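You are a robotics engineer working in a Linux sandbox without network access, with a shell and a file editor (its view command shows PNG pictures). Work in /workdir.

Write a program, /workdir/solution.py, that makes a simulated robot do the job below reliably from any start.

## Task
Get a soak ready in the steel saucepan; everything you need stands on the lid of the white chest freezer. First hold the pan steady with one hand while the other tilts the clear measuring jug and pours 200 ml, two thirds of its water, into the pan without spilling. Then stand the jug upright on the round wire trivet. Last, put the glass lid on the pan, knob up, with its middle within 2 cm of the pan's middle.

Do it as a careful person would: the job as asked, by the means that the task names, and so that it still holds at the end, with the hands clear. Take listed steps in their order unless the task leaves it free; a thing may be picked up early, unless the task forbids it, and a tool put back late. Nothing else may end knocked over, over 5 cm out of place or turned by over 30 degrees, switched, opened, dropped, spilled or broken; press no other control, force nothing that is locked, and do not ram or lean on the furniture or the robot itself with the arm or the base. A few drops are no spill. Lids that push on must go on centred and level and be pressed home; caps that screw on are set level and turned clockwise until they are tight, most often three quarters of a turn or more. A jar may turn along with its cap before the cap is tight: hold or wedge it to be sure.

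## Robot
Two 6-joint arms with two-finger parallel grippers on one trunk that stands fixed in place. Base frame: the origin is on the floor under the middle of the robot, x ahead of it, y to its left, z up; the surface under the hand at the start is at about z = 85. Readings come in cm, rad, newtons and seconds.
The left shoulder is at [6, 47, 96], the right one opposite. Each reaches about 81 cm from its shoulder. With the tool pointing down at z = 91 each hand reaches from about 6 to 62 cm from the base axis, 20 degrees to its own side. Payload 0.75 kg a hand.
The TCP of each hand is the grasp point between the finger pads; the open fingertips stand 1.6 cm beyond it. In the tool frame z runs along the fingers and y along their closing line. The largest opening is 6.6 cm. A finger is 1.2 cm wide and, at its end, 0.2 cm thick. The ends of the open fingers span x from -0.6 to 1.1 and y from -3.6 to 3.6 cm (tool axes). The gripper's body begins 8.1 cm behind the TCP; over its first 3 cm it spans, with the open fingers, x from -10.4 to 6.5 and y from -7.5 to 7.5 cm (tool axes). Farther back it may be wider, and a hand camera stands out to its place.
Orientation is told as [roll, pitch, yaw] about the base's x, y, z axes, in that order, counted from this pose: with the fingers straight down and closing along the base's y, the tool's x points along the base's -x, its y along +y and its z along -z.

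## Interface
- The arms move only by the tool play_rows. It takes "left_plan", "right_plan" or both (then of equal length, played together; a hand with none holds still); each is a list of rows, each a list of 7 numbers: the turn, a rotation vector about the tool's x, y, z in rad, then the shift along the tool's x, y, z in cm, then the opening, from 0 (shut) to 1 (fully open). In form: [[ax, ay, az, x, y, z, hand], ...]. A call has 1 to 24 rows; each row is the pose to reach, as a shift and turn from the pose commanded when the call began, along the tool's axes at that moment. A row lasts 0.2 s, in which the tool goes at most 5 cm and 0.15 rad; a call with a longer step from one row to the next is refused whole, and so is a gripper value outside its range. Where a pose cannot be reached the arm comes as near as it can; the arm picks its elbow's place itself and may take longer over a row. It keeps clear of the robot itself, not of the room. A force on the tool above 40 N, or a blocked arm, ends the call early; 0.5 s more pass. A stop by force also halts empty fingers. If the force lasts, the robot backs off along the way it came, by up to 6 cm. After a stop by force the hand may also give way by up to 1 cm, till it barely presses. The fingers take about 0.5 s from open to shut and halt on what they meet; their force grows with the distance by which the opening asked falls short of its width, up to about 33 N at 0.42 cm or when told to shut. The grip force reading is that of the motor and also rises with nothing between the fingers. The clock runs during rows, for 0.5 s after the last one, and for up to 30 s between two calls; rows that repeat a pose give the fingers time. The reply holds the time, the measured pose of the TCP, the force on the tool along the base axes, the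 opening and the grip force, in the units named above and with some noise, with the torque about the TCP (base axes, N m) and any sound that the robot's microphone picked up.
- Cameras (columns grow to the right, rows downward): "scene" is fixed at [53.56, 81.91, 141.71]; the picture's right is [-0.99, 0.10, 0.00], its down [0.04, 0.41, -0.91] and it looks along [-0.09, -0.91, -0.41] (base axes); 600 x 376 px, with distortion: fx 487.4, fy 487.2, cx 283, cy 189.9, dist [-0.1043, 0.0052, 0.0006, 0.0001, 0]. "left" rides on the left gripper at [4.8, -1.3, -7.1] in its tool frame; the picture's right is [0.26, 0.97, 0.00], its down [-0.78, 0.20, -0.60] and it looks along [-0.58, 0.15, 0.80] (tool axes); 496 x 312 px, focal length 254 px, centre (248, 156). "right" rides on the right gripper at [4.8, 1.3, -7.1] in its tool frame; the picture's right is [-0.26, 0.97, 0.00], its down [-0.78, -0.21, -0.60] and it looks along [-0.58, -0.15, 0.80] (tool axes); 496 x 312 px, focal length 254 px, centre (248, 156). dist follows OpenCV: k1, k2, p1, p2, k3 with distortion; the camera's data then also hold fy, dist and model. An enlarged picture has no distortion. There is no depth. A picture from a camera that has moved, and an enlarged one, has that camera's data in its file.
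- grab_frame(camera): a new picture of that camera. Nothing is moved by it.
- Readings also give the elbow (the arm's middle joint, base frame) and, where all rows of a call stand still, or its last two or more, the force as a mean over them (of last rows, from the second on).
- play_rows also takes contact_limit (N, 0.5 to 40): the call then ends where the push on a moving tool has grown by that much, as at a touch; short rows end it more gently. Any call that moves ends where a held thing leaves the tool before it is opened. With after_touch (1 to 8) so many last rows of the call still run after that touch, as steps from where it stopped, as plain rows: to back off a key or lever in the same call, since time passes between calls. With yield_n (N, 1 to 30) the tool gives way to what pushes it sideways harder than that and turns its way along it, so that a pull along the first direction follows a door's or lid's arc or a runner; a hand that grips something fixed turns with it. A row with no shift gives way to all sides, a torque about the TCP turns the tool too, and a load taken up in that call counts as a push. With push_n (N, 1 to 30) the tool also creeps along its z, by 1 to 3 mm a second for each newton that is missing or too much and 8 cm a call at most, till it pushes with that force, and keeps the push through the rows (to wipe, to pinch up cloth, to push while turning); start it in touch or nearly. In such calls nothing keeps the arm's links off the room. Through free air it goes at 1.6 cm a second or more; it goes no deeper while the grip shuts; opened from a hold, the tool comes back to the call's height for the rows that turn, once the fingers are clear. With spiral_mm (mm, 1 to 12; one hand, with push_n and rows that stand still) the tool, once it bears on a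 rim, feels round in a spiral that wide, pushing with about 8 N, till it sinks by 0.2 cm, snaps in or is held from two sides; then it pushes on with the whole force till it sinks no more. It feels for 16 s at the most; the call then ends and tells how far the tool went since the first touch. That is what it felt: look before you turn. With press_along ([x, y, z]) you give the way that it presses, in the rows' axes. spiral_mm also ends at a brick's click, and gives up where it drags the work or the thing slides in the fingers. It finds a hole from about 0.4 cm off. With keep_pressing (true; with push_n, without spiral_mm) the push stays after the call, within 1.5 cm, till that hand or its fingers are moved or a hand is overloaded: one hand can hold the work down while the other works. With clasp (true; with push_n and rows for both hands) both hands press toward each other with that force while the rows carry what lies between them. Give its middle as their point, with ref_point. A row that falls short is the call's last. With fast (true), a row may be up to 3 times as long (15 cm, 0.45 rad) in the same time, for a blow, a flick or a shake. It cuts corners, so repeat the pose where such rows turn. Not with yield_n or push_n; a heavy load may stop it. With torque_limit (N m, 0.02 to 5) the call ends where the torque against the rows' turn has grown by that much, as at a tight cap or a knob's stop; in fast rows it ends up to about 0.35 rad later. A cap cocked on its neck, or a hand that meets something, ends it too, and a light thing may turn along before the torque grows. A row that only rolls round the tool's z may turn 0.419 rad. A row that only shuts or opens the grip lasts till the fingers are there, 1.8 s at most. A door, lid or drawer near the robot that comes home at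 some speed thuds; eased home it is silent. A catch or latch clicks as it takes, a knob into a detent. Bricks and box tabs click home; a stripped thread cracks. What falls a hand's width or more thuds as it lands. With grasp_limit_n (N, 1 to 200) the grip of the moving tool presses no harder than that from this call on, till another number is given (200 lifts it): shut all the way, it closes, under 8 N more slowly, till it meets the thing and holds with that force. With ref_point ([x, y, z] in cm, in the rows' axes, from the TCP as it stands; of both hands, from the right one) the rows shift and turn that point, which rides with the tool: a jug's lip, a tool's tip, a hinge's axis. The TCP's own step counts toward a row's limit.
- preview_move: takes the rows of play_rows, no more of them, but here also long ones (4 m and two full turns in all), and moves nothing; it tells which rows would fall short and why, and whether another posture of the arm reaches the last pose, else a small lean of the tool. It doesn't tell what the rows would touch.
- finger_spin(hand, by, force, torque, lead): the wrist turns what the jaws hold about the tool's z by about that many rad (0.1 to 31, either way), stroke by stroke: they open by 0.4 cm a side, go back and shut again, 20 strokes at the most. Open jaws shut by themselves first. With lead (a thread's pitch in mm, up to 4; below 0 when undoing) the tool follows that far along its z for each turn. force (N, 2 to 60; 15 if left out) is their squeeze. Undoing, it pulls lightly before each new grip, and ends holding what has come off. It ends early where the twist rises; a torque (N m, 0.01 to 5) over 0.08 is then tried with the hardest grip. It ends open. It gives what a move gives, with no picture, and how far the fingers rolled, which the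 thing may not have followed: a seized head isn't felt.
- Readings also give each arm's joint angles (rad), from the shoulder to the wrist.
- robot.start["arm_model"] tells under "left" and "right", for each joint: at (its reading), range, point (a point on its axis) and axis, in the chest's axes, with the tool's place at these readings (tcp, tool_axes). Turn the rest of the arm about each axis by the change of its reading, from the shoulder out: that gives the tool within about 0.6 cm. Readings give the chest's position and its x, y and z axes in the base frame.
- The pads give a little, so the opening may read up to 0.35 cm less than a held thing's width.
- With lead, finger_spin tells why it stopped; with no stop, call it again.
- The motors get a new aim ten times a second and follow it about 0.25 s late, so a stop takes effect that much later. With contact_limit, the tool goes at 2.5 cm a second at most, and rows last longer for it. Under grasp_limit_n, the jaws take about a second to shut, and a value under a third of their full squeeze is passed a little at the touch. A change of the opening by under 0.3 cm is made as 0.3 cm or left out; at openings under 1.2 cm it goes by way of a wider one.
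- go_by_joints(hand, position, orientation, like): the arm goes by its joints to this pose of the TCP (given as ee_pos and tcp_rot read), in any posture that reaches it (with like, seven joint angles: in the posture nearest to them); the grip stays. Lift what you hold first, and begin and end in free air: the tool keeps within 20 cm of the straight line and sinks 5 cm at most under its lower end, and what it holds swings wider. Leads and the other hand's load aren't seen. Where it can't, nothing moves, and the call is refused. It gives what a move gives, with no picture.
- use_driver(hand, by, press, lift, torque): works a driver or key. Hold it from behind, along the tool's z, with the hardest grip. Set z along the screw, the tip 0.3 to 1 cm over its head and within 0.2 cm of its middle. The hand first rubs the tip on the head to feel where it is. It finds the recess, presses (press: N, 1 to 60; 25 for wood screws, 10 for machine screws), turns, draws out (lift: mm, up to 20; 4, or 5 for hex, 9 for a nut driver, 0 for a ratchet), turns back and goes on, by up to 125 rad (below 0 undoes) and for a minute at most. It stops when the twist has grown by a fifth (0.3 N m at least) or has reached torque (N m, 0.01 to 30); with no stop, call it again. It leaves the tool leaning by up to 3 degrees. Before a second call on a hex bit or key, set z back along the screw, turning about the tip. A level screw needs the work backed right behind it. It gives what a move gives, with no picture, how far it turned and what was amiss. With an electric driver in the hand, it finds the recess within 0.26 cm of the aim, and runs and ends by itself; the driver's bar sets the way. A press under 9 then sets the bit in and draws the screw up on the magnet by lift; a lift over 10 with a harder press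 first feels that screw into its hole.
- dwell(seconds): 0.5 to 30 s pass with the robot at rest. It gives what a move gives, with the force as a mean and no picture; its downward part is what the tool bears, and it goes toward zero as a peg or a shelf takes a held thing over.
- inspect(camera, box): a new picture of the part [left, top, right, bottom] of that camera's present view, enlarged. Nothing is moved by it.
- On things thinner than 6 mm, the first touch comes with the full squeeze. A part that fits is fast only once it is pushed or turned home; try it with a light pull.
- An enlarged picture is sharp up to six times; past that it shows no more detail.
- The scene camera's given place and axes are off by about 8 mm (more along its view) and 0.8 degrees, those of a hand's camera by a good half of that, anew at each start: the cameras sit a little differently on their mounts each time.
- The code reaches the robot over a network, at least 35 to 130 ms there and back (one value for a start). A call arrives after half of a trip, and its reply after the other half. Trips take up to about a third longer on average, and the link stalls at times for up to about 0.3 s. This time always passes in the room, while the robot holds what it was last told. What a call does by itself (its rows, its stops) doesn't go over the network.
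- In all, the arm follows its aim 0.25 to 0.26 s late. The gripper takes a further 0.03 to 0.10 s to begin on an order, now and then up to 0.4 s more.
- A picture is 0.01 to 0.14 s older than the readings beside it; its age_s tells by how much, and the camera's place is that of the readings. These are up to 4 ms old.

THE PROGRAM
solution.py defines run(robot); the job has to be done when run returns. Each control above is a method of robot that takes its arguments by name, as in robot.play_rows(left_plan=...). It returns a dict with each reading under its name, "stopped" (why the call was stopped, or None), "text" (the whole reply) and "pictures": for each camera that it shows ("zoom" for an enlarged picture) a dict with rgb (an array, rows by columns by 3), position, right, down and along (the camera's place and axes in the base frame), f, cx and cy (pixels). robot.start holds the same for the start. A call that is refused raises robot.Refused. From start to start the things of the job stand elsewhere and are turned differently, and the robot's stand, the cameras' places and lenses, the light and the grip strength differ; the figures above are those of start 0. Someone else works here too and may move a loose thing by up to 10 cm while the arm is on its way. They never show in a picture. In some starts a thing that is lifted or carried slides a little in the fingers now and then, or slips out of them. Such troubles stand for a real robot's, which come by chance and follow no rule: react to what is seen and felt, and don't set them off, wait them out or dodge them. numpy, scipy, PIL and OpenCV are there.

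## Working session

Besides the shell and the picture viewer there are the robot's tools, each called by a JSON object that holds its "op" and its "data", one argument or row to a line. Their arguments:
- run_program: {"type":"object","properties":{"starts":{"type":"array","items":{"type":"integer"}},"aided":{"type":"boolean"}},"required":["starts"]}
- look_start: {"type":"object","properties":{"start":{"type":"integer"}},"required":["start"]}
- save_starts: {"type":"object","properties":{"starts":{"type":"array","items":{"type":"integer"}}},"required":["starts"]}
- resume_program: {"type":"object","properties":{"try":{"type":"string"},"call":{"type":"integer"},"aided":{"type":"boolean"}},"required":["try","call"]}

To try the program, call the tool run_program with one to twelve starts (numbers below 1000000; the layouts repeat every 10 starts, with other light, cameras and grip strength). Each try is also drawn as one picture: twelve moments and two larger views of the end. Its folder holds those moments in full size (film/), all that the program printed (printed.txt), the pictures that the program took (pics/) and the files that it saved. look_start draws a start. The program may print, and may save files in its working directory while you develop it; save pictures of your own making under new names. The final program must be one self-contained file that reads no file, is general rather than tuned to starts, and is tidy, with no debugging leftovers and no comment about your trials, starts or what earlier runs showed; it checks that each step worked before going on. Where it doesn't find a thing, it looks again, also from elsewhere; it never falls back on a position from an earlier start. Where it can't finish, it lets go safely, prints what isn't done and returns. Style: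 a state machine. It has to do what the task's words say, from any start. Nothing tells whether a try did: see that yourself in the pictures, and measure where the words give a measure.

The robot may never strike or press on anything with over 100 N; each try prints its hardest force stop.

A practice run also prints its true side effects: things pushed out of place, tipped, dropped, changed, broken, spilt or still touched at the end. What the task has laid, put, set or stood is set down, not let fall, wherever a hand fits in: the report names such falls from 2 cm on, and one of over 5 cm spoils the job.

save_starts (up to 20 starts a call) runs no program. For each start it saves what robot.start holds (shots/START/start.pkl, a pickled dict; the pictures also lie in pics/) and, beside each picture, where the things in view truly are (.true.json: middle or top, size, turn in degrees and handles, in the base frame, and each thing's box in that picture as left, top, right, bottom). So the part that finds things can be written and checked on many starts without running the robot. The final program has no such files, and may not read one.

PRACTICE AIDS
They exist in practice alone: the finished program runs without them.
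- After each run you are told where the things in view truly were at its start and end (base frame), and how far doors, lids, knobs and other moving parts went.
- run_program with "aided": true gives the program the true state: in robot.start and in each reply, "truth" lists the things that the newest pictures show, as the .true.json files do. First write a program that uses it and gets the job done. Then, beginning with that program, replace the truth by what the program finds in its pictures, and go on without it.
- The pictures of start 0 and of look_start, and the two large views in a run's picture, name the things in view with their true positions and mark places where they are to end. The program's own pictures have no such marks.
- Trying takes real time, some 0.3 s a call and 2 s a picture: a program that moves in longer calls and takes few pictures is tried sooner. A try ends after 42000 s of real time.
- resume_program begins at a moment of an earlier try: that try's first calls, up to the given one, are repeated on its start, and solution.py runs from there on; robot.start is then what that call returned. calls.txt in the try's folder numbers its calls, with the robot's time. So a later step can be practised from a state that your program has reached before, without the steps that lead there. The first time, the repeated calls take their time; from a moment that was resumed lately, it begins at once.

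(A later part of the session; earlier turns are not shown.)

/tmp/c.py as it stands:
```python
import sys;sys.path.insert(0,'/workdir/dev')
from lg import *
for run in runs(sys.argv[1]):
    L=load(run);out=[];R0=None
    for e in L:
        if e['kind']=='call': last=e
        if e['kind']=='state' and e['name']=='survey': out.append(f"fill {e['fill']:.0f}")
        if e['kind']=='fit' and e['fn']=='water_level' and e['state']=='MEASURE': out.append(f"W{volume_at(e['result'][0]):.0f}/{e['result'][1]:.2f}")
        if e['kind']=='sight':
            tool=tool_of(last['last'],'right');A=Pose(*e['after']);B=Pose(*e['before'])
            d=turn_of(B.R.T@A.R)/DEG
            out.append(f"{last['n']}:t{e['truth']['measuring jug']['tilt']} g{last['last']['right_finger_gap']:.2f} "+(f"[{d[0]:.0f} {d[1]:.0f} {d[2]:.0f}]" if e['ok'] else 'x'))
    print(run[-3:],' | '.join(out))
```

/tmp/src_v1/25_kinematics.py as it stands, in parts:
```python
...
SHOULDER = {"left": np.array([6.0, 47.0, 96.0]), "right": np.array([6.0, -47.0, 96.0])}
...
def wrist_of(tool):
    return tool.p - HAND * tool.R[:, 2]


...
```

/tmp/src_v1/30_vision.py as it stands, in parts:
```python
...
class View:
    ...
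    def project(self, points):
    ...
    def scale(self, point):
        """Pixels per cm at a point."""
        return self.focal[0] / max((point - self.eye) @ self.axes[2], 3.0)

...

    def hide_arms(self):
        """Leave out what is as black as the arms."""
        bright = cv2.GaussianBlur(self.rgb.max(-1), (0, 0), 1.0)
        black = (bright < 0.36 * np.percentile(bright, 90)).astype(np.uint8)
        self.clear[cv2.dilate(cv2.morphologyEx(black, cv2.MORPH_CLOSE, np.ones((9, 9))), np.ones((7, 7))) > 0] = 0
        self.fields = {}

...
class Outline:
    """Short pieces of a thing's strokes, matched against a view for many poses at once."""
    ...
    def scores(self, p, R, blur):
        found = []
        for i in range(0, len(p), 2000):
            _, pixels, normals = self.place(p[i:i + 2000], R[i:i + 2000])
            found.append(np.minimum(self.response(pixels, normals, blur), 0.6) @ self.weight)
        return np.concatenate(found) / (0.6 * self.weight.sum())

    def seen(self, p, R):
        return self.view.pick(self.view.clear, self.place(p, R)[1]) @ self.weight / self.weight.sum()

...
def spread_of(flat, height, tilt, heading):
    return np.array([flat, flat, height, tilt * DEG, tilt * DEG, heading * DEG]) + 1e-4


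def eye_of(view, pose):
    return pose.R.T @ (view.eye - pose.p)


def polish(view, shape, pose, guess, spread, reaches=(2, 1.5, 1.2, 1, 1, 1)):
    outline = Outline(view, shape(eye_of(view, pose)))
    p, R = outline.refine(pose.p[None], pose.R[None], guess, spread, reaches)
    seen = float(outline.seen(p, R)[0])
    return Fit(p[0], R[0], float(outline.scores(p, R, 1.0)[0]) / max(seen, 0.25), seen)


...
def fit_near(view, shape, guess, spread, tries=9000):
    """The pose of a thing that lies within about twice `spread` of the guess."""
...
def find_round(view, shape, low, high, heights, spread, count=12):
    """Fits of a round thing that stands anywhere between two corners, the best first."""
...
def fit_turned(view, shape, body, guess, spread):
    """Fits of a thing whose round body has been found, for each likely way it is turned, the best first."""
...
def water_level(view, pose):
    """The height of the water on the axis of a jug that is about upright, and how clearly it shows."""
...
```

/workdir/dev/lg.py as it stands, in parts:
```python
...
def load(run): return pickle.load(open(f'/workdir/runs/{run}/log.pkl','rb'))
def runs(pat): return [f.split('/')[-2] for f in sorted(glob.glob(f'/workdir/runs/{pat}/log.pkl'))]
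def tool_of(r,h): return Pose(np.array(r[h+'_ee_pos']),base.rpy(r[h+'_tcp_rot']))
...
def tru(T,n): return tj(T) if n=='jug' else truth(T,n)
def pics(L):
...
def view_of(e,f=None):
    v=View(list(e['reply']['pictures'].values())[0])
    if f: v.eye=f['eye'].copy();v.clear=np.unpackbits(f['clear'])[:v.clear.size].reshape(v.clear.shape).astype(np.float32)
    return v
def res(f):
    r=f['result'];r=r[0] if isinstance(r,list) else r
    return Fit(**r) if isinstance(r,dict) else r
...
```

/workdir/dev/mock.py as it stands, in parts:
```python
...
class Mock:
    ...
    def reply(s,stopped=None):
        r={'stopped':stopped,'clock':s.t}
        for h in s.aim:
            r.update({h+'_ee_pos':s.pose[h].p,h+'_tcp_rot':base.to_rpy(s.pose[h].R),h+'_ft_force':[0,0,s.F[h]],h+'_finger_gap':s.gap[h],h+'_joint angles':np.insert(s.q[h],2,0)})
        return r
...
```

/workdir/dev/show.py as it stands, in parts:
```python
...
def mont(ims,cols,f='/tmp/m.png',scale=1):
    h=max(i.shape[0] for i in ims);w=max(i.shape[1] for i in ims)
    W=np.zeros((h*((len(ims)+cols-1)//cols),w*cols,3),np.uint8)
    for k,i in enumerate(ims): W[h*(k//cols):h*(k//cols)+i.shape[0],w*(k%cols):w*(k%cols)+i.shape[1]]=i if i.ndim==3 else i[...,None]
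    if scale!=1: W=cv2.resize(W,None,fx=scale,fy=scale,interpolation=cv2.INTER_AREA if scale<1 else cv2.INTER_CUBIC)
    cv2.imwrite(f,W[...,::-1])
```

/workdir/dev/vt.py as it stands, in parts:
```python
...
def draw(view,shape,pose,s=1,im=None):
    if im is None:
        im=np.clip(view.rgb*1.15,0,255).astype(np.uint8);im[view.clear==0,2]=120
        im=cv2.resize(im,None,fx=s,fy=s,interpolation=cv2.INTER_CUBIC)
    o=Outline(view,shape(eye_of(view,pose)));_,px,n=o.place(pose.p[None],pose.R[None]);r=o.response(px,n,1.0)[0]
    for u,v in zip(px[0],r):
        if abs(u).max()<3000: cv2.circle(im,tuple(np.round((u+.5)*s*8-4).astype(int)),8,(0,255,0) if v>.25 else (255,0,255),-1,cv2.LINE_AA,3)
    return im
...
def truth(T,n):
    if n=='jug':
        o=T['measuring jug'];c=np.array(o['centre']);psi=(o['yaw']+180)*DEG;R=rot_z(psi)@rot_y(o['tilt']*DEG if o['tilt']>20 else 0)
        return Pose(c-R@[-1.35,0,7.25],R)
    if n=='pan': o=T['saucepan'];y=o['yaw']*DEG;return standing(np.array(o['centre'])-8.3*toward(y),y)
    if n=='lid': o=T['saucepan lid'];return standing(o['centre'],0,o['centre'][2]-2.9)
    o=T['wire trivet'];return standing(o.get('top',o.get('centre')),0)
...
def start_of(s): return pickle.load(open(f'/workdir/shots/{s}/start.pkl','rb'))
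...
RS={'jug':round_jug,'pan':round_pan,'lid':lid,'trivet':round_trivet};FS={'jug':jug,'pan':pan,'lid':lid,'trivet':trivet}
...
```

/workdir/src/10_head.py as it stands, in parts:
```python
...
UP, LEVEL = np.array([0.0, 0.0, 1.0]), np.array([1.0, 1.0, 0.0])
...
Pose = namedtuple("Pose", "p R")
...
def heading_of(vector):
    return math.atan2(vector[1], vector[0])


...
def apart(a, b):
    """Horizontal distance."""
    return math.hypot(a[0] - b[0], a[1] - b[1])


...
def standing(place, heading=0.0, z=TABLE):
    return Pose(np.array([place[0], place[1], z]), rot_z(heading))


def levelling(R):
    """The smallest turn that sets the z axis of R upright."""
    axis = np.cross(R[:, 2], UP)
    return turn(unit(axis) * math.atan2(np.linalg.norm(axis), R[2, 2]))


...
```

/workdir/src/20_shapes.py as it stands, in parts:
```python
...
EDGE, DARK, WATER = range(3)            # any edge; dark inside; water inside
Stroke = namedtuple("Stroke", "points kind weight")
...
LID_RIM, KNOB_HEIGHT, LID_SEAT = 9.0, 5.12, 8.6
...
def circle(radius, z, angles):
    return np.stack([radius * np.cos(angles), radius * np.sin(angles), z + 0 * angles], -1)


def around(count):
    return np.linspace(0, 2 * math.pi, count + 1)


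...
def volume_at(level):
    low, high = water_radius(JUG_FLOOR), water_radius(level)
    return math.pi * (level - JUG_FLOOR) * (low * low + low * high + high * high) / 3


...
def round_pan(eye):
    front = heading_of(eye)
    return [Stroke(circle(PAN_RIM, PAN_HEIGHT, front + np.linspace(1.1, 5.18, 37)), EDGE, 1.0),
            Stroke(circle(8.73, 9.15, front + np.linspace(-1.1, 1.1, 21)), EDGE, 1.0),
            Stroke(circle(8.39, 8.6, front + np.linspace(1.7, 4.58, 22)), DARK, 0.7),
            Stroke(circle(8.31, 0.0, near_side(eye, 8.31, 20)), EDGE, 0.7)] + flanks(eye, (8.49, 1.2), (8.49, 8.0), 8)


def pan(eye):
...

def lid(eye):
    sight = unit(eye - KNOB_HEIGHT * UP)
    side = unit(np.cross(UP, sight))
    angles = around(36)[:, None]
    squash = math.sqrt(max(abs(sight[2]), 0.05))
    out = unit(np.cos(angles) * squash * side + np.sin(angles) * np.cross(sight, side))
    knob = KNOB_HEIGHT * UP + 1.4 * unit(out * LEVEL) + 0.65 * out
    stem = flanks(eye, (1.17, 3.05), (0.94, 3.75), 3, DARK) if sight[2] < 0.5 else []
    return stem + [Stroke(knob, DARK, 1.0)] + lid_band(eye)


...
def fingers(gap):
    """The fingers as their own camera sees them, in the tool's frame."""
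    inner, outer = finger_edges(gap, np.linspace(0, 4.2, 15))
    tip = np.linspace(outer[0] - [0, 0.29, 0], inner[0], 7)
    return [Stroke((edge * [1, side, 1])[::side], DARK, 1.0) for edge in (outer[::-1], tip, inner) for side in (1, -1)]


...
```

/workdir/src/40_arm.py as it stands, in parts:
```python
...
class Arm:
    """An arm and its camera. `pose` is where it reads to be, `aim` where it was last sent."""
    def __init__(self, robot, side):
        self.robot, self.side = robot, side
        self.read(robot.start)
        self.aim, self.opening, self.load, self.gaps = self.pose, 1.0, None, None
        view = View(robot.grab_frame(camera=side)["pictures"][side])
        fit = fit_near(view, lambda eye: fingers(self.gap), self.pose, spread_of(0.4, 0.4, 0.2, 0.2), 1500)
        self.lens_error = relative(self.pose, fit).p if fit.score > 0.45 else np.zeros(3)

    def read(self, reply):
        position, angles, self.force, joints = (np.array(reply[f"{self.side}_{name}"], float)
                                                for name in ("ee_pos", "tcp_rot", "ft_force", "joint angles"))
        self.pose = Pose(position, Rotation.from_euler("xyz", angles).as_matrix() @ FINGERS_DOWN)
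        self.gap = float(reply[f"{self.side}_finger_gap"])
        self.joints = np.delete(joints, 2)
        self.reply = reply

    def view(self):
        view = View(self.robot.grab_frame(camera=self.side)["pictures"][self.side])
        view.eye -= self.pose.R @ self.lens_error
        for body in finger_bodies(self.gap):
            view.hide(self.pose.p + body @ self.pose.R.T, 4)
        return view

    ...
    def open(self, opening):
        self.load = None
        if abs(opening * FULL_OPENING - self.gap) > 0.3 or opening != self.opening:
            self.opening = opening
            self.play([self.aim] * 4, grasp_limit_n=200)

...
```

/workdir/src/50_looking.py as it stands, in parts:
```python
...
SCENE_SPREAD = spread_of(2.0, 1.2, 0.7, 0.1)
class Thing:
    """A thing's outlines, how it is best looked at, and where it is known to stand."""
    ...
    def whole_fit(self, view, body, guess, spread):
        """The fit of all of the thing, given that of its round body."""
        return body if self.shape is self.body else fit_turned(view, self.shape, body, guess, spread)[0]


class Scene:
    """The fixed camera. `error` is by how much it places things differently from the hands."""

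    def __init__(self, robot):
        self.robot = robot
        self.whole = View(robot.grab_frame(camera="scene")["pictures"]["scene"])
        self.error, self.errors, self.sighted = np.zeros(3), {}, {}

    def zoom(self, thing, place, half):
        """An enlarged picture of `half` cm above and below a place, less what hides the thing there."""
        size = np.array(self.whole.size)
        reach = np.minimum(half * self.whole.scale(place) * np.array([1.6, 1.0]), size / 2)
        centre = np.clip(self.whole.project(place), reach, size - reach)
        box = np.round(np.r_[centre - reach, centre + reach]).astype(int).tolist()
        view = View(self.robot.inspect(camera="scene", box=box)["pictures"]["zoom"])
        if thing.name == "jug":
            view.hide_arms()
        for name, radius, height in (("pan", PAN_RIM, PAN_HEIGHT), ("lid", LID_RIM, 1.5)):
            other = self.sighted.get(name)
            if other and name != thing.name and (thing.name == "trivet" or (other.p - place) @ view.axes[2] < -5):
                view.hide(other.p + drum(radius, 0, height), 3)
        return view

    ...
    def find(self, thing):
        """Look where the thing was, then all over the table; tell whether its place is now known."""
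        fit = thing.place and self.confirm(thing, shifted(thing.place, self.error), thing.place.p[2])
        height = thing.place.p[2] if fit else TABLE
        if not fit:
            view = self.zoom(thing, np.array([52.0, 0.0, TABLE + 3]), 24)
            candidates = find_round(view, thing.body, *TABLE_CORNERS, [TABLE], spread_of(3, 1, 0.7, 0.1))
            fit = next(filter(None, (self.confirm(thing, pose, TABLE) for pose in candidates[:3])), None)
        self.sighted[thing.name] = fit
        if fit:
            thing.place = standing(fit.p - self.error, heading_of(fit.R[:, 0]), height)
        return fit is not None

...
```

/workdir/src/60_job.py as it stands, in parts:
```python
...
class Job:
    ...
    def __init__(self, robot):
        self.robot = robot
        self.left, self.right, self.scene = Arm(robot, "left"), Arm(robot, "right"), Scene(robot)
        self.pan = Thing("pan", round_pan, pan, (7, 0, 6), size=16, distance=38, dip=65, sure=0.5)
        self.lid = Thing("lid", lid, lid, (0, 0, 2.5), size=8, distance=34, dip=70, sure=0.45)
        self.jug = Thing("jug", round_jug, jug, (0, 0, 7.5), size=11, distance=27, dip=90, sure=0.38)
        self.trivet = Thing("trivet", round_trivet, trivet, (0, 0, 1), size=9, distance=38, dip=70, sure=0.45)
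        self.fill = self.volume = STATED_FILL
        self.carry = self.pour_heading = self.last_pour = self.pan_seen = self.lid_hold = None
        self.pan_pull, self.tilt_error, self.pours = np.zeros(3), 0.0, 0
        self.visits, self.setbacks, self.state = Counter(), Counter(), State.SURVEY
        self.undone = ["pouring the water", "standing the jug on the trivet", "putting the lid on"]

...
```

View /workdir/runs/016_start118/film.png

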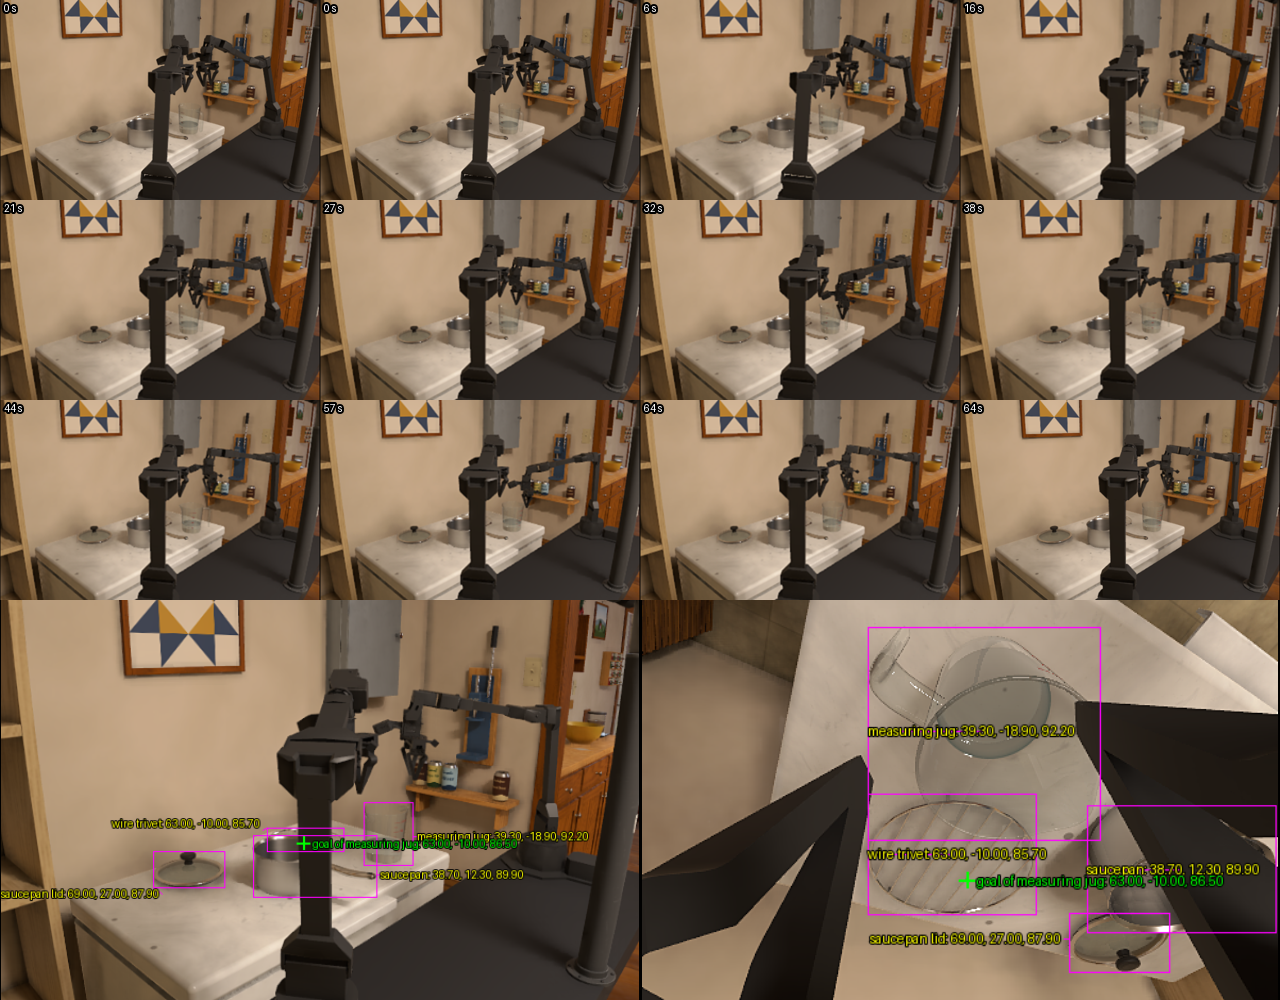

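{"op": "save_starts", "data": {
  "starts": [200,201,202,203,204,205,206,207,208,209,210,211,212,213,214,215,216,217,218,219]
}}

```text
shots/200: start.pkl, pics/000_scene.true.json, pics/000_right.true.json, pics/000_left.true.json
shots/201: start.pkl, pics/000_scene.true.json, pics/000_right.true.json, pics/000_left.true.json
shots/202: start.pkl, pics/000_scene.true.json, pics/000_right.true.json, pics/000_left.true.json
shots/203: start.pkl, pics/000_scene.true.json, pics/000_right.true.json, pics/000_left.true.json
shots/204: start.pkl, pics/000_scene.true.json, pics/000_right.true.json, pics/000_left.true.json
shots/205: start.pkl, pics/000_scene.true.json, pics/000_right.true.json, pics/000_left.true.json
shots/206: start.pkl, pics/000_scene.true.json, pics/000_right.true.json, pics/000_left.true.json
shots/207: start.pkl, pics/000_scene.true.json, pics/000_right.true.json, pics/000_left.true.json
shots/208: start.pkl, pics/000_scene.true.json, pics/000_right.true.json, pics/000_left.true.json
shots/209: start.pkl, pics/000_scene.true.json, pics/000_right.true.json, pics/000_left.true.json
shots/210: start.pkl, pics/000_scene.true.json, pics/000_right.true.json, pics/000_left.true.json
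shots/211: start.pkl, pics/000_scene.true.json, pics/000_right.true.json, pics/000_left.true.json
shots/212: start.pkl, pics/000_scene.true.json, pics/000_right.true.json, pics/000_left.true.json
shots/213: start.pkl, pics/000_scene.true.json, pics/000_right.true.json, pics/000_left.true.json
shots/214: start.pkl, pics/000_scene.true.json, pics/000_right.true.json, pics/000_left.true.json
shots/215: start.pkl, pics/000_scene.true.json, pics/000_right.true.json, pics/000_left.true.json
shots/216: start.pkl, pics/000_scene.true.json, pics/000_right.true.json, pics/000_left.true.json
shots/217: start.pkl, pics/000_scene.true.json, pics/000_right.true.json, pics/000_left.true.json
shots/218: start.pkl, pics/000_scene.true.json, pics/000_right.true.json, pics/000_left.true.json
shots/219: start.pkl, pics/000_scene.true.json, pics/000_right.true.json, pics/000_left.true.json
```

```bash
cd /workdir && cat > /tmp/cams.py <<'E'
import sys;sys.path.insert(0,'/workdir/dev')
from lg import *
rows=[]
for s in sorted(map(int,os.listdir('/workdir/shots'))):
    p=start_of(s)['pictures']['scene'];rows.append((s,p))
for run in runs('008*')+runs('016*'):
    L=load(run);rows.append((int(run[-3:]),[e for e in L if e['kind']=='call'][2]['reply']['pictures']['scene']))
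out=[]
for s,p in rows:
    d=np.array(p['position'])-[50,5,90];out.append((round(np.degrees(np.arctan2(d[1],d[0]))),s,round(np.degrees(np.arctan2(d[2],np.hypot(*d[:2])))),round(np.linalg.norm(d)),round(p['f'])))
print(' '.join(f"{s}:az{a},el{e},d{d},f{f} " for a,s,e,d,f in sorted(out)))
E
python3 /tmp/cams.py
```

```text
215:az-115,el26,d130,f487  102:az-114,el29,d103,f471  18:az-109,el18,d115,f487  202:az-104,el20,d100,f476  210:az-102,el22,d102,f487  5:az-101,el30,d96,f442  11:az-101,el24,d99,f475  213:az-100,el19,d100,f476  2:az-99,el26,d102,f457  105:az-97,el30,d96,f441  106:az-97,el23,d105,f459  4:az-96,el25,d98,f461  6:az-95,el27,d107,f450  212:az-95,el30,d103,f452  1:az-91,el23,d98,f474  208:az-88,el28,d116,f487  16:az-87,el27,d106,f451  103:az-87,el25,d101,f455  14:az-86,el26,d117,f487  113:az-86,el23,d101,f460  216:az-86,el27,d107,f450  217:az-81,el19,d97,f487  9:az-80,el27,d100,f448  205:az-80,el33,d97,f438  203:az-77,el19,d99,f476  109:az84,el30,d95,f487  19:az85,el25,d94,f487  0:az87,el34,d93,f487  108:az88,el26,d98,f487  3:az89,el26,d124,f487  201:az89,el28,d99,f487  12:az90,el24,d97,f487  211:az91,el20,d97,f487  204:az92,el26,d91,f487  13:az93,el31,d91,f487  7:az94,el22,d97,f487  8:az94,el24,d101,f487  15:az94,el29,d93,f485  206:az94,el31,d127,f487  207:az95,el23,d100,f487  107:az96,el33,d103,f487  214:az97,el32,d93,f487  119:az99,el23,d129,f487  209:az100,el33,d97,f487  100:az102,el28,d127,f487  115:az103,el23,d130,f487  219:az103,el24,d94,f487  117:az104,el27,d101,f487  104:az106,el34,d91,f487  10:az108,el31,d92,f487  101:az108,el34,d98,f487  17:az112,el30,d102,f487  200:az113,el35,d94,f487  218:az122,el19,d99,f487  118:az134,el21,d137,f487 
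```

```bash
cd /workdir && python3 - <<'E'
def sub(f,a,b):
    s=open(f).read();assert s.count(a)==1,(f,a,s.count(a));open(f,'w').write(s.replace(a,b))
sub('src/30_vision.py','''    def hide_arms(self):
        """Leave out what is as black as the arms."""
        bright = cv2.GaussianBlur(self.rgb.max(-1), (0, 0), 1.0)
        black = (bright < 0.36 * np.percentile(bright, 90)).astype(np.uint8)
''','''    def hide_arms(self, points):
        """Leave out what is black and lies round these points of the arms."""
        near = np.zeros(self.clear.shape, np.uint8)
        for point, pixel in zip(points, np.clip(self.project(points), -9000, 9000).astype(int).tolist()):
            cv2.circle(near, pixel, int(10 * self.scale(point)), 1, -1)
        bright = cv2.GaussianBlur(self.rgb.max(-1), (0, 0), 1.0)
        black = near * (bright < 0.36 * np.percentile(bright, 90))
''')
sub('src/40_arm.py','''    def view(self):
''','''    def spine(self):
        """Points along the arm, from its foot to its fingers."""
        shoulder = SHOULDER[self.side]
        knots = [shoulder - 12 * UP, shoulder, self.reply[f"{self.side}_elbow"], wrist_of(self.pose), self.pose.p]
        return np.concatenate([np.linspace(a, b, 6) for a, b in zip(knots, knots[1:])])

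    def view(self):
''')
f='src/50_looking.py'
sub(f,'''    def __init__(self, robot):
        self.robot = robot
''','''    def __init__(self, robot, arms):
        self.robot, self.arms = robot, arms
''')
sub(f,'''        if thing.name == "jug":
            view.hide_arms()
''','''        spines = np.concatenate([arm.spine() for arm in self.arms])
        view.hide_arms(spines[(spines - place) @ view.axes[2] < (np.inf if thing.name == "jug" else half)])
''')
sub('src/60_job.py','''        self.left, self.right, self.scene = Arm(robot, "left"), Arm(robot, "right"), Scene(robot)
''','''        self.left, self.right = Arm(robot, "left"), Arm(robot, "right")
        self.scene = Scene(robot, (self.left, self.right))
''')
s=open('dev/mock.py').read()
s=s.replace("h+'_finger_gap':s.gap[h],","h+'_finger_gap':s.gap[h],h+'_elbow':SHOULDER[h]+30*UP,")
open('dev/mock.py','w').write(s)
E
cat > /tmp/sc.py <<'E'
# scene confirm scores with the new mask, from logs: true ones and false ones
import sys;sys.path.insert(0,'/workdir/dev')
from lg import *
from collections import defaultdict
def spine(last):
    out=[]
    for h in('left','right'):
        t=tool_of(last,h);k=[SHOULDER[h]-12*UP,SHOULDER[h],last[h+'_elbow'],wrist_of(t),t.p];out+=[np.linspace(a,b,6) for a,b in zip(k,k[1:])]
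    return np.concatenate(out)
half=dict(pan=16,lid=8,jug=11,trivet=9)
S=defaultdict(list);ims=[]
for run in sum((runs(p) for p in sys.argv[1:]),[]):
    for e,fs in pics(load(run)):
        if e['name']!='inspect' or not fs or fs[0]['fn']!='fit_near': continue
        f0=fs[0];nm=f0['shape'].replace('round_','')
        if nm=='jug': continue
        v=view_of(e,f0);g=Pose(f0['args'][0]['p'],f0['args'][0]['R']);sp=spine(e['last'])
        v.hide_arms(sp[(sp-g.p)@v.axes[2]<half[nm]])
        f=fit_near(v,RS[nm],g,SCENE_SPREAD,4000)
        if nm!='lid': f=fit_turned(v,FS[nm],f,g,SCENE_SPREAD)[0]
        d=apart(f.p,tru(e['truth'],nm).p);old=res(fs[-1])
        S[nm,d<3.5].append((round(f.score,2),round(f.seen,2),round(old.score,2),run[-3:],e['n'],e['state'][:7],round(d,1)))
        if run[-3:]=='118' and e['n'] in(6,22): ims.append(draw(v,FS[nm],f))
for k in sorted(S): print(k,len(S[k]),sorted(S[k],reverse=not k[1])[:9])
if ims: mont(ims,2)
E
python3 /tmp/sc.py '008*' '016*'
```

```text
('lid', False) 3 [(0.32, 0.63, 0.36, '108', 214, 'TAKE_LI', 20.3), (0.31, 0.63, 0.33, '108', 215, 'TAKE_LI', 20.2), (0.14, 0.96, 0.15, '108', 216, 'TAKE_LI', 33.2)]
('lid', True) 42 [(0.33, 0.56, 0.4, '109', 128, 'TAKE_LI', 2.1), (0.34, 0.54, 0.41, '109', 131, 'TAKE_LI', 1.3), (0.35, 0.54, 0.38, '109', 130, 'TAKE_LI', 1.3), (0.36, 0.54, 0.4, '109', 132, 'TAKE_LI', 1.5), (0.38, 1.0, 0.32, '108', 212, 'TAKE_LI', 1.5), (0.44, 0.96, 0.54, '109', 116, 'TAKE_LI', 2.0), (0.45, 0.96, 0.55, '109', 8, 'SURVEY', 2.0), (0.49, 1.0, 0.59, '103', 116, 'TAKE_LI', 1.1), (0.51, 0.96, 0.56, '108', 145, 'TAKE_LI', 1.5)]
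('pan', True) 51 [(0.56, 1.0, 0.56, '108', 209, 'LEAVE_P', 2.4), (0.63, 1.0, 0.65, '108', 75, 'HOLD_PA', 1.1), (0.64, 0.8, 0.58, '105', 42, 'HOLD_PA', 2.0), (0.66, 1.0, 0.73, '109', 55, 'HOLD_PA', 2.6), (0.67, 0.67, 0.54, '105', 51, 'HOLD_PA', 2.1), (0.68, 1.0, 0.68, '108', 66, 'HOLD_PA', 1.2), (0.68, 1.0, 0.68, '119', 6, 'SURVEY', 2.7), (0.7, 1.0, 0.7, '108', 142, 'LEAVE_P', 1.2), (0.7, 1.0, 0.7, '115', 6, 'SURVEY', 0.9)]
('trivet', False) 6 [(0.53, 0.58, 0.35, '118', 23, 'SURVEY', 6.2), (0.52, 0.57, 0.36, '118', 27, 'SURVEY', 6.3), (0.52, 0.56, 0.35, '118', 22, 'SURVEY', 6.2), (0.52, 0.55, 0.36, '118', 26, 'SURVEY', 6.2), (0.18, 1.0, 0.18, '118', 28, 'SURVEY', 27.8), (0.17, 1.0, 0.18, '118', 24, 'SURVEY', 22.2)]
('trivet', True) 46 [(0.44, 1.0, 0.44, '102', 84, 'CHECK_J', 1.9), (0.45, 1.0, 0.45, '102', 86, 'CHECK_J', 1.9), (0.48, 0.83, 0.48, '100', 86, 'CHECK_J', 1.5), (0.51, 1.0, 0.51, '106', 83, 'CHECK_J', 1.4), (0.55, 0.83, 0.55, '100', 69, 'PLACE_J', 1.4), (0.55, 0.86, 0.55, '107', 109, 'CHECK_J', 1.0), (0.58, 0.86, 0.58, '108', 137, 'CHECK_J', 1.1), (0.59, 0.77, 0.59, '100', 12, 'SURVEY', 1.6), (0.59, 1.0, 0.59, '103', 108, 'CHECK_J', 0.6)]
```

View /tmp/m.png

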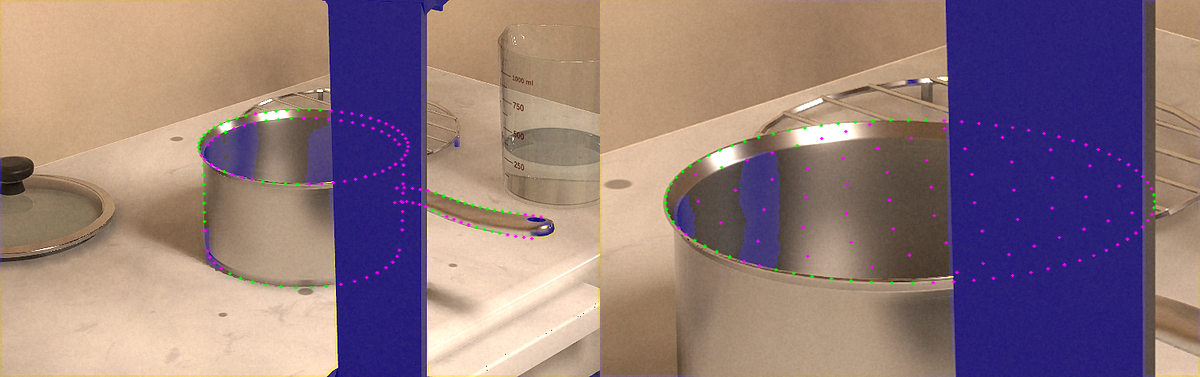

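```bash
cd /workdir && cat > /tmp/lc.py <<'E'
import sys;sys.path.insert(0,'/workdir/dev')
from lg import *
D={'scene':[],'hand':[],'held':[]}
for run in runs('008*')+runs('016*'):
    got=set()
    for e,fs in pics(load(run)):
        if not fs or fs[-1]['shape']!='lid' or fs[-1]['fn']!='fit_near': continue
        k='scene' if e['name']=='inspect' else 'hand' if e['kw']['camera']=='left' else 'held' if e['state']=='PLACE_LID' else None
        if k is None or k in got: continue
        got.add(k);v=view_of(e,fs[-1]);f=res(fs[-1])
        if k=='held':
            f=fit_near(v,lid_band,f,spread_of(1.5,1.5,5,.1))
            if f.score<.55: continue
        D[k].append([v,f])
print({k:len(v) for k,v in D.items()})
P=np.array([9.0,.98,8.97,.8,8.2,1.27,8.1,0.0,8.2,1.27])
def band(P,eye):
    front=heading_of(eye)
    return [Stroke(circle(P[0],P[1],front+np.linspace(1.2,5.08,31)),EDGE,1.0),Stroke(circle(P[2],P[3],front+np.linspace(-1.2,1.2,19)),EDGE,1.0),
            Stroke(circle(P[4],P[5],front+np.linspace(-1.6,1.6,25)),EDGE,1.0),Stroke(circle(P[6],P[7],front+np.linspace(2.04,4.24,17)),EDGE,1.0),
            Stroke(circle(P[8],P[9],front+np.linspace(2.04,4.24,17)),EDGE,.01)]
for k in D:
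    for i,(name,rs,zs) in enumerate((('far outer',[8.9,9.0,9.1],np.arange(.7,1.31,.1)),('near outer',[8.9,9.0],np.arange(.5,1.21,.1)),('near inner',[8.1,8.2,8.3],np.arange(1.1,1.51,.1)),('flange',[8.0,8.1,8.2,8.3],np.arange(-.2,.31,.1)),('far inner',[8.1,8.2],np.arange(.8,1.41,.1)))):
        out=[]
        for r in rs:
            row=[]
            for z in zs:
                Q=P.copy();Q[2*i:2*i+2]=r,z
                row.append(np.mean([Outline(v,[band(Q,eye_of(v,f))[i]]).scores(f.p[None],f.R[None],1.0)[0] for v,f in D[k]]))
            out.append(f"r{r}: "+' '.join(f'{x*100:.0f}' for x in row))
        print(k,name,f'z{zs[0]:.1f}..',' | '.join(out))
E
python3 /tmp/lc.py
```

```text
{'scene': 15, 'hand': 10, 'held': 3}
scene far outer z0.7.. r8.9: 33 31 31 51 57 33 19 | r9.0: 40 43 58 68 46 23 19 | r9.1: 35 42 52 40 18 15 16
scene near outer z0.5.. r8.9: 48 71 42 35 58 54 21 2 | r9.0: 18 58 67 31 40 66 51 17
scene near inner z1.1.. r8.1: 47 65 37 14 13 | r8.2: 26 64 78 44 26 | r8.3: 4 15 54 58 32
scene flange z-0.2.. r8.0: 27 39 37 28 29 23 | r8.1: 34 41 31 29 25 19 | r8.2: 39 37 28 27 20 18 | r8.3: 39 31 27 22 18 19
scene far inner z0.8.. r8.1: 44 54 54 48 34 43 55 | r8.2: 49 55 50 37 37 53 47
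hand far outer z0.7.. r8.9: 48 53 58 61 63 60 55 | r9.0: 57 62 65 66 63 58 50 | r9.1: 64 67 68 65 59 50 41
hand near outer z0.5.. r8.9: 71 78 80 78 73 65 54 42 | r9.0: 52 63 73 81 83 81 77 69
hand near inner z1.1.. r8.1: 72 73 72 68 64 | r8.2: 56 60 63 64 62 | r8.3: 35 43 50 54 56
hand flange z-0.2.. r8.0: 39 48 53 55 55 51 | r8.1: 48 54 55 54 51 44 | r8.2: 54 55 54 50 43 37 | r8.3: 55 53 49 43 37 34
hand far inner z0.8.. r8.1: 40 42 44 48 53 60 66 | r8.2: 42 44 47 52 58 65 70
held far outer z0.7.. r8.9: 27 30 35 38 40 40 36 | r9.0: 30 33 37 39 39 38 32 | r9.1: 31 35 38 39 38 34 28
held near outer z0.5.. r8.9: 33 38 40 41 39 34 27 19 | r9.0: 29 35 39 41 40 39 33 25
held near inner z1.1.. r8.1: 27 27 23 16 10 | r8.2: 25 27 27 22 16 | r8.3: 19 24 27 26 22
held flange z-0.2.. r8.0: 57 70 75 75 69 54 | r8.1: 64 73 75 73 62 46 | r8.2: 70 75 75 69 55 38 | r8.3: 73 76 73 63 47 31
held far inner z0.8.. r8.1: 20 24 28 31 35 39 44 | r8.2: 22 26 29 32 37 41 45
```

```bash
cd /workdir && python3 - <<'E'
def sub(f,a,b):
    s=open(f).read();assert s.count(a)==1,(f,a,s.count(a));open(f,'w').write(s.replace(a,b))
f='src/20_shapes.py'
s=open(f).read();a=s.index('    front = heading_of(eye)\n    return [Stroke(circle(LID_RIM');b=s.index('def lid(eye)')
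s=s[:a]+'''    front = heading_of(eye)
    return [Stroke(circle(LID_RIM, 0.98, around(48)), EDGE, 1.0),
            Stroke(circle(8.2, 1.29, front + np.linspace(-1.9, 1.9, 27)), EDGE, 0.8),
            Stroke(circle(8.1, -0.05, front + np.linspace(2.04, 4.24, 17)), EDGE, 1.0)]


'''+s[b:]
open(f,'w').write(s)
E
cat > /tmp/i2.py <<'E'
import sys;sys.path.insert(0,'/workdir/dev')
from lg import *
E=[]
for run in runs(sys.argv[1]):
    for e,fs in pics(load(run)):
        if e['kw'].get('camera')!='right' or e['state'] not in('LEAVE_PAN','PLACE_LID') or not fs: continue
        if e['state']=='LEAVE_PAN': seen=res(fs[-1]);continue
        if not fs[-1]['shape'].startswith('lid'): continue
        T=e['truth'];t=truth(T,'lid').p-truth(T,'pan').p
        f=fit_near(view_of(e,fs[-1]),lid_band,Pose(**{k:fs[-1]['args'][0][k] for k in 'pR'}),spread_of(1.5,1.2,5,.1),15000)
        E.append(np.r_[levelling(seen.R)@(f.p-seen.p)-t,f.score])
E=np.array(E);print(len(E),'mean',E.mean(0),'sd',E.std(0),'max',np.hypot(E[:,0],E[:,1]).max().round(2),'min score',E[:,3].min())
E
python3 /tmp/i2.py '008*'; python3 /tmp/sc.py '008*' '016*' | grep lid | cut -c1-500
cat > /tmp/hs.py <<'E'
# hand search: true scores, and false scores when the thing is not in the picture
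import sys;sys.path.insert(0,'/workdir/dev')
from lg import *
from collections import defaultdict
TH={'pan':Thing("pan", round_pan, pan, (7, 0, 6), size=16, distance=38, dip=65, sure=0.5),'lid':Thing("lid", lid, lid, (0, 0, 2.5), size=8, distance=34, dip=70, sure=0.45),
'jug':Thing("jug", round_jug, jug, (0, 0, 7.5), size=11, distance=27, dip=90, sure=0.38),'trivet':Thing("trivet", round_trivet, trivet, (0, 0, 1), size=9, distance=38, dip=70, sure=0.45)}
S=defaultdict(list)
for run in sum((runs(p) for p in sys.argv[1:]),[]):
    for e,fs in pics(load(run)):
        if e['name']!='grab_frame' or not fs or fs[0]['fn']!='find_round': continue
        v=view_of(e,fs[0]);spot=np.r_[(np.array(fs[0]['args'][0])+fs[0]['args'][1])/2,85.];own=fs[0]['shape'].replace('round_','')
        for nm,th in TH.items():
            if nm!=own and e['n']%2: continue
            sp=spread_of(3,1.5,3,.1);b=find_round(v,th.body,spot[:2]-14,spot[:2]+14,[84,86.5],sp)[0];f=th.whole_fit(v,b,standing(b.p,0,85),sp)
            d=apart(f.p,tru(e['truth'],nm).p)
            if d<5 and nm!=own: continue
            S[nm,d<5].append((round(f.score,2),round(f.seen,2),run[-3:],e['n'],own))
for k in sorted(S): print(k,len(S[k]),sorted(S[k],reverse=not k[1])[:6])
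E
python3 /tmp/hs.py '008*' '016*'
```

```text
38 mean [ 0.13 -0.48 -0.1   0.56] sd [0.33 0.66 0.29 0.08] max 2.6 min score 0.37434867214924783
('lid', False) 3 [(0.28, 0.67, 0.33, '108', 215, 'TAKE_LI', 19.9), (0.25, 0.69, 0.36, '108', 214, 'TAKE_LI', 21.3), (0.14, 0.93, 0.15, '108', 216, 'TAKE_LI', 36.0)]
('lid', True) 42 [(0.35, 1.0, 0.32, '108', 212, 'TAKE_LI', 1.3), (0.4, 0.53, 0.38, '109', 130, 'TAKE_LI', 1.9), (0.41, 0.53, 0.4, '109', 128, 'TAKE_LI', 1.6), (0.42, 0.52, 0.4, '109', 132, 'TAKE_LI', 1.6), (0.42, 0.53, 0.41, '109', 131, 'TAKE_LI', 1.8), (0.46, 0.97, 0.54, '109', 116, 'TAKE_LI', 2.1), (0.47, 0.96, 0.55, '109', 8, 'SURVEY', 2.1), (0.54, 1.0, 0.59, '103', 116, 'TAKE_LI', 1.0), (0.56, 0.96, 0.56, '108', 145, 'TAKE_LI', 1.5)]
('jug', False) 20 [(0.5, 0.4, '104', 86, 'pan'), (0.44, 0.32, '106', 90, 'pan'), (0.39, 0.37, '105', 116, 'pan'), (0.37, 0.63, '108', 144, 'pan'), (0.34, 0.52, '103', 44, 'pan'), (0.33, 0.74, '107', 120, 'lid')]
('jug', True) 41 [(0.32, 0.98, '105', 17, 'jug'), (0.33, 0.85, '108', 39, 'jug'), (0.34, 0.86, '108', 134, 'jug'), (0.35, 0.82, '105', 107, 'jug'), (0.36, 0.73, '102', 82, 'jug'), (0.39, 0.77, '104', 76, 'jug')]
('lid', False) 37 [(0.39, 1.0, '108', 218, 'lid'), (0.38, 0.71, '108', 144, 'pan'), (0.36, 0.9, '107', 116, 'pan'), (0.35, 1.0, '103', 44, 'pan'), (0.35, 0.89, '105', 116, 'pan'), (0.35, 0.86, '101', 90, 'pan')]
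('lid', True) 12 [(0.68, 0.98, '100', 100, 'lid'), (0.69, 1.0, '106', 94, 'lid'), (0.7, 1.0, '105', 120, 'lid'), (0.71, 0.91, '109', 119, 'lid'), (0.72, 0.96, '104', 90, 'lid'), (0.73, 0.92, '100', 118, 'lid')]
('pan', False) 33 [(0.49, 0.95, '106', 16, 'jug'), (0.48, 0.92, '117', 16, 'jug'), (0.45, 0.91, '115', 42, 'jug'), (0.45, 0.73, '104', 90, 'lid'), (0.44, 0.48, '107', 106, 'jug'), (0.43, 0.38, '102', 82, 'jug')]
('pan', True) 21 [(0.55, 0.78, '108', 211, 'pan'), (0.61, 0.6, '102', 93, 'pan'), (0.64, 0.62, '105', 116, 'pan'), (0.64, 0.7, '104', 86, 'pan'), (0.64, 1.0, '109', 46, 'pan'), (0.65, 0.83, '109', 115, 'pan')]
('trivet', False) 39 [(0.48, 0.95, '108', 218, 'lid'), (0.46, 1.0, '109', 46, 'pan'), (0.46, 0.72, '107', 116, 'pan'), (0.45, 0.96, '105', 44, 'pan'), (0.44, 1.0, '108', 68, 'pan'), (0.44, 1.0, '107', 46, 'pan')]
('trivet', True) 1 [(0.6, 1.0, '118', 30, 'trivet')]
```

```bash
cd /workdir && cat > /tmp/wl.py <<'E'
import sys;sys.path.insert(0,'/workdir/dev')
from lg import *
for run in sum((runs(p) for p in sys.argv[1:]),[]):
    out=[];got=set()
    for e,fs in pics(load(run)):
        if e['name']!='grab_frame' or e['kw']['camera']!='right' or not fs or 'jug' not in fs[-1]['shape']: continue
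        if e['state'] in got: continue
        got.add(e['state']);v=view_of(e,fs[-1]);f=res([x for x in fs if x['fn']=='fit_near'][0]) if any(x['fn']=='fit_near' for x in fs) else res(fs[-1])
        f=polish(v,partial(jug,level=None),f,f,spread_of(1,1,2,2))
        lv=levelling(f.R);v.eye,v.axes=f.p+lv@(v.eye-f.p),v.axes@lv.T;f=Pose(f.p,lv@f.R)
        l,c=water_level(v,f);d=f.p+4*UP-v.eye
        out.append(f"{e['state'][:5]} dip{np.degrees(np.arctan2(-d[2],np.hypot(*d[:2]))):.0f} {volume_at(l):.0f}/{c:.2f}")
    print(run[-3:],' | '.join(out))
E
python3 /tmp/wl.py '008*' '016*'
```

```text
100 TURN_ dip68 329/0.71 | TAKE_ dip17 438/0.22 | CHECK dip46 304/0.55
101 TURN_ dip69 309/0.74 | TAKE_ dip17 301/0.37 | CHECK dip46 309/0.53
102 TURN_ dip72 324/0.91 | TAKE_ dip17 291/0.21 | CHECK dip48 259/0.49
103 TURN_ dip70 311/0.77 | TAKE_ dip17 293/0.19 | CHECK dip51 304/0.52
104 TURN_ dip66 293/0.64 | TAKE_ dip17 294/0.17 | CHECK dip44 304/0.51
105 TURN_ dip64 316/0.55 | TAKE_ dip16 298/0.21 | CHECK dip46 293/0.44
106 TURN_ dip74 319/0.89 | TAKE_ dip16 124/0.18 | CHECK dip50 309/0.57
107 TURN_ dip68 299/0.72 | TAKE_ dip17 294/0.34 | CHECK dip45 306/0.61
108 TURN_ dip68 327/0.80 | TAKE_ dip14 248/0.25 | CHECK dip48 314/0.50
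109 TURN_ dip67 306/0.70 | TAKE_ dip14 296/0.53 | CHECK dip44 311/0.58
113 TURN_ dip66 321/0.72
115 TURN_ dip65 319/0.69
117 TURN_ dip71 321/0.86
118 TURN_ dip68 301/0.78
119 TURN_ dip64 314/0.62
```

```bash
cd /workdir && python3 /tmp/c.py '008*' | sed 's/[0-9]*:t[^|]*| *//g' | cut -c1-200; cat runs/008_start108/printed.txt | cut -c1-400;  cat runs/015_start108/printed.txt | cut -c1-600; ls runs/015_start108 runs/008_start108
```

```text
100 fill 303 | W293/0.85 | 66:t0 g0.59 [-0 0 0]
101 fill 298 | W294/0.69 | 64:t1 g0.55 [-0 -0 1]
102 fill 299 | W447/0.03 | W270/0.55 | 66:t3 g0.49 [-0 -0 0]
103 fill 296 | W312/0.56 | 91:t1 g0.49 [0 -1 0]
104 fill 298 | W296/0.82 | 61:t0 g0.64 [-0 0 0]
105 fill 298 | W369/0.10 | W299/0.57 | 93:t3 g0.41 [1 0 -0]
106 fill 298 | W303/0.46 | 66:t1 g0.56 [0 -0 0]
107 fill 299 | W299/0.65 | 92:t1 g0.49 [-0 -0 -0]
108 fill 299 | W228/0.58 | 114:t3 g0.50 [0 0 -1]
109 fill 299 | W304/0.59 | 91:t1 g0.54 [0 0 -0]
TURN_JUG: the right arm was stopped: stopped in row 9 (right hand): the held thing left the tool; the commanded pose is now the measured one
Recovering: the right hand does not hold the jug
Poured 0 ml.
PLACE_LID: nothing bears the lid
The lid is 1.8 cm from the pan's middle.
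The lid is 1.0 cm from the pan's middle.
Done.
survey@3/0.0 turn_jug@13/1.6 turn_jug@35/30.5 turn_jug@61/62.7 hold_pan@65/66.1 take_jug@77/81.7 pour@98/102.7 measure@108/115.9 place_jug@111/118.7 check_jug@125/132.0 leave_pan@137/141.3 take_lid@144/149.3 place_lid@159/164.4 place_lid@181/188.2 check_lid@207/213.7 leave_pan@208/213.7 take_lid@211/215.2 place_lid@229/230.4 check_lid@247/251.1 finish@248/251.1 252.9
deeper 99.1 [ 45.22 -12.88  96.18] gap 4.28 gf 0.0 h [ 3.37  0.19 -1.15] c [ 4.49  8.26 -1.01] tilt 0 85.0 
shut 101.3 [ 45.32 -12.47  96.22] gap 0.54 gf 30.8 h [ 3.41 -0.33 -1.29] c [ 4.6   7.66 -1.29] tilt 0 85.0 
move4 102.7 [ 45.   -12.33  96.86] gap 0.54 gf 16.3 h [ 3.51 -0.23 -1.27] c [ 4.69  7.74 -1.04] tilt 3 84.9 
move3 104.3 [ 44.94 -12.24  98.82] gap 0.72 gf 12.6 h [ 3.73 -0.39 -1.38] c [ 5.4   7.57 -1.22] tilt 6 85.6 
move9 106.7 [ 57.44 -16.97 103.23] gap 0.72 gf 12.4 h [ 3.74 -0.56 -1.58] c [ 5.29  7.39 -1.43] tilt 7 91.4 
move10 109.4 [ 56.04  -9.6  109.01] gap 0.54 gf 16.0 h [ 3.2   0.69 -1.35] c [ 4.31  8.68 -1.66] tilt 36 89.7 
move3 110.5 [ 54.92  -7.21 109.91] gap 0.54 gf 15.6 h [ 3.09  0.73 -1.32] c [ 4.15  8.7  -1.54] tilt 43 89.8 
move3 111.7 [ 54.24  -4.35 110.36] gap 0.54 gf 16.2 h [ 2.92  0.77 -1.2 ] c [ 4.04  8.8  -1.53] tilt 50 89.9 
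move1 112.7 [ 53.94  -4.34 110.42] gap 0.54 gf 16.5 h [ 2.77  0.77 -1.13] c [ 3.97  8.76 -1.51] tilt 51 89.9 
move4 114.2 [ 53.92  -4.34 110.43] gap 0.54 gf 16.6 h [ 2.78  0.75 -1.21] c [ 3.9   8.76 -1.46] tilt 50 90.0 
move10 116.8 [ 57.77 -17.19 101.  ] gap 0.54 gf 16.3 h [ 3.69 -0.13 -1.44] c [ 4.84  7.86 -1.52] tilt 5 89.0 
move6 118.5 [ 63.52 -20.88 101.84] gap 0.54 gf 16.5 h [ 3.34 -0.24 -1.42] c [ 4.62  7.69 -1.53] tilt 7 89.9 
runs/008_start108:
calls.txt
film
film.png
log.pkl
pics
printed.txt
solution.py

runs/015_start108:
calls.txt
film
film.png
pics
printed.txt
solution.py
```

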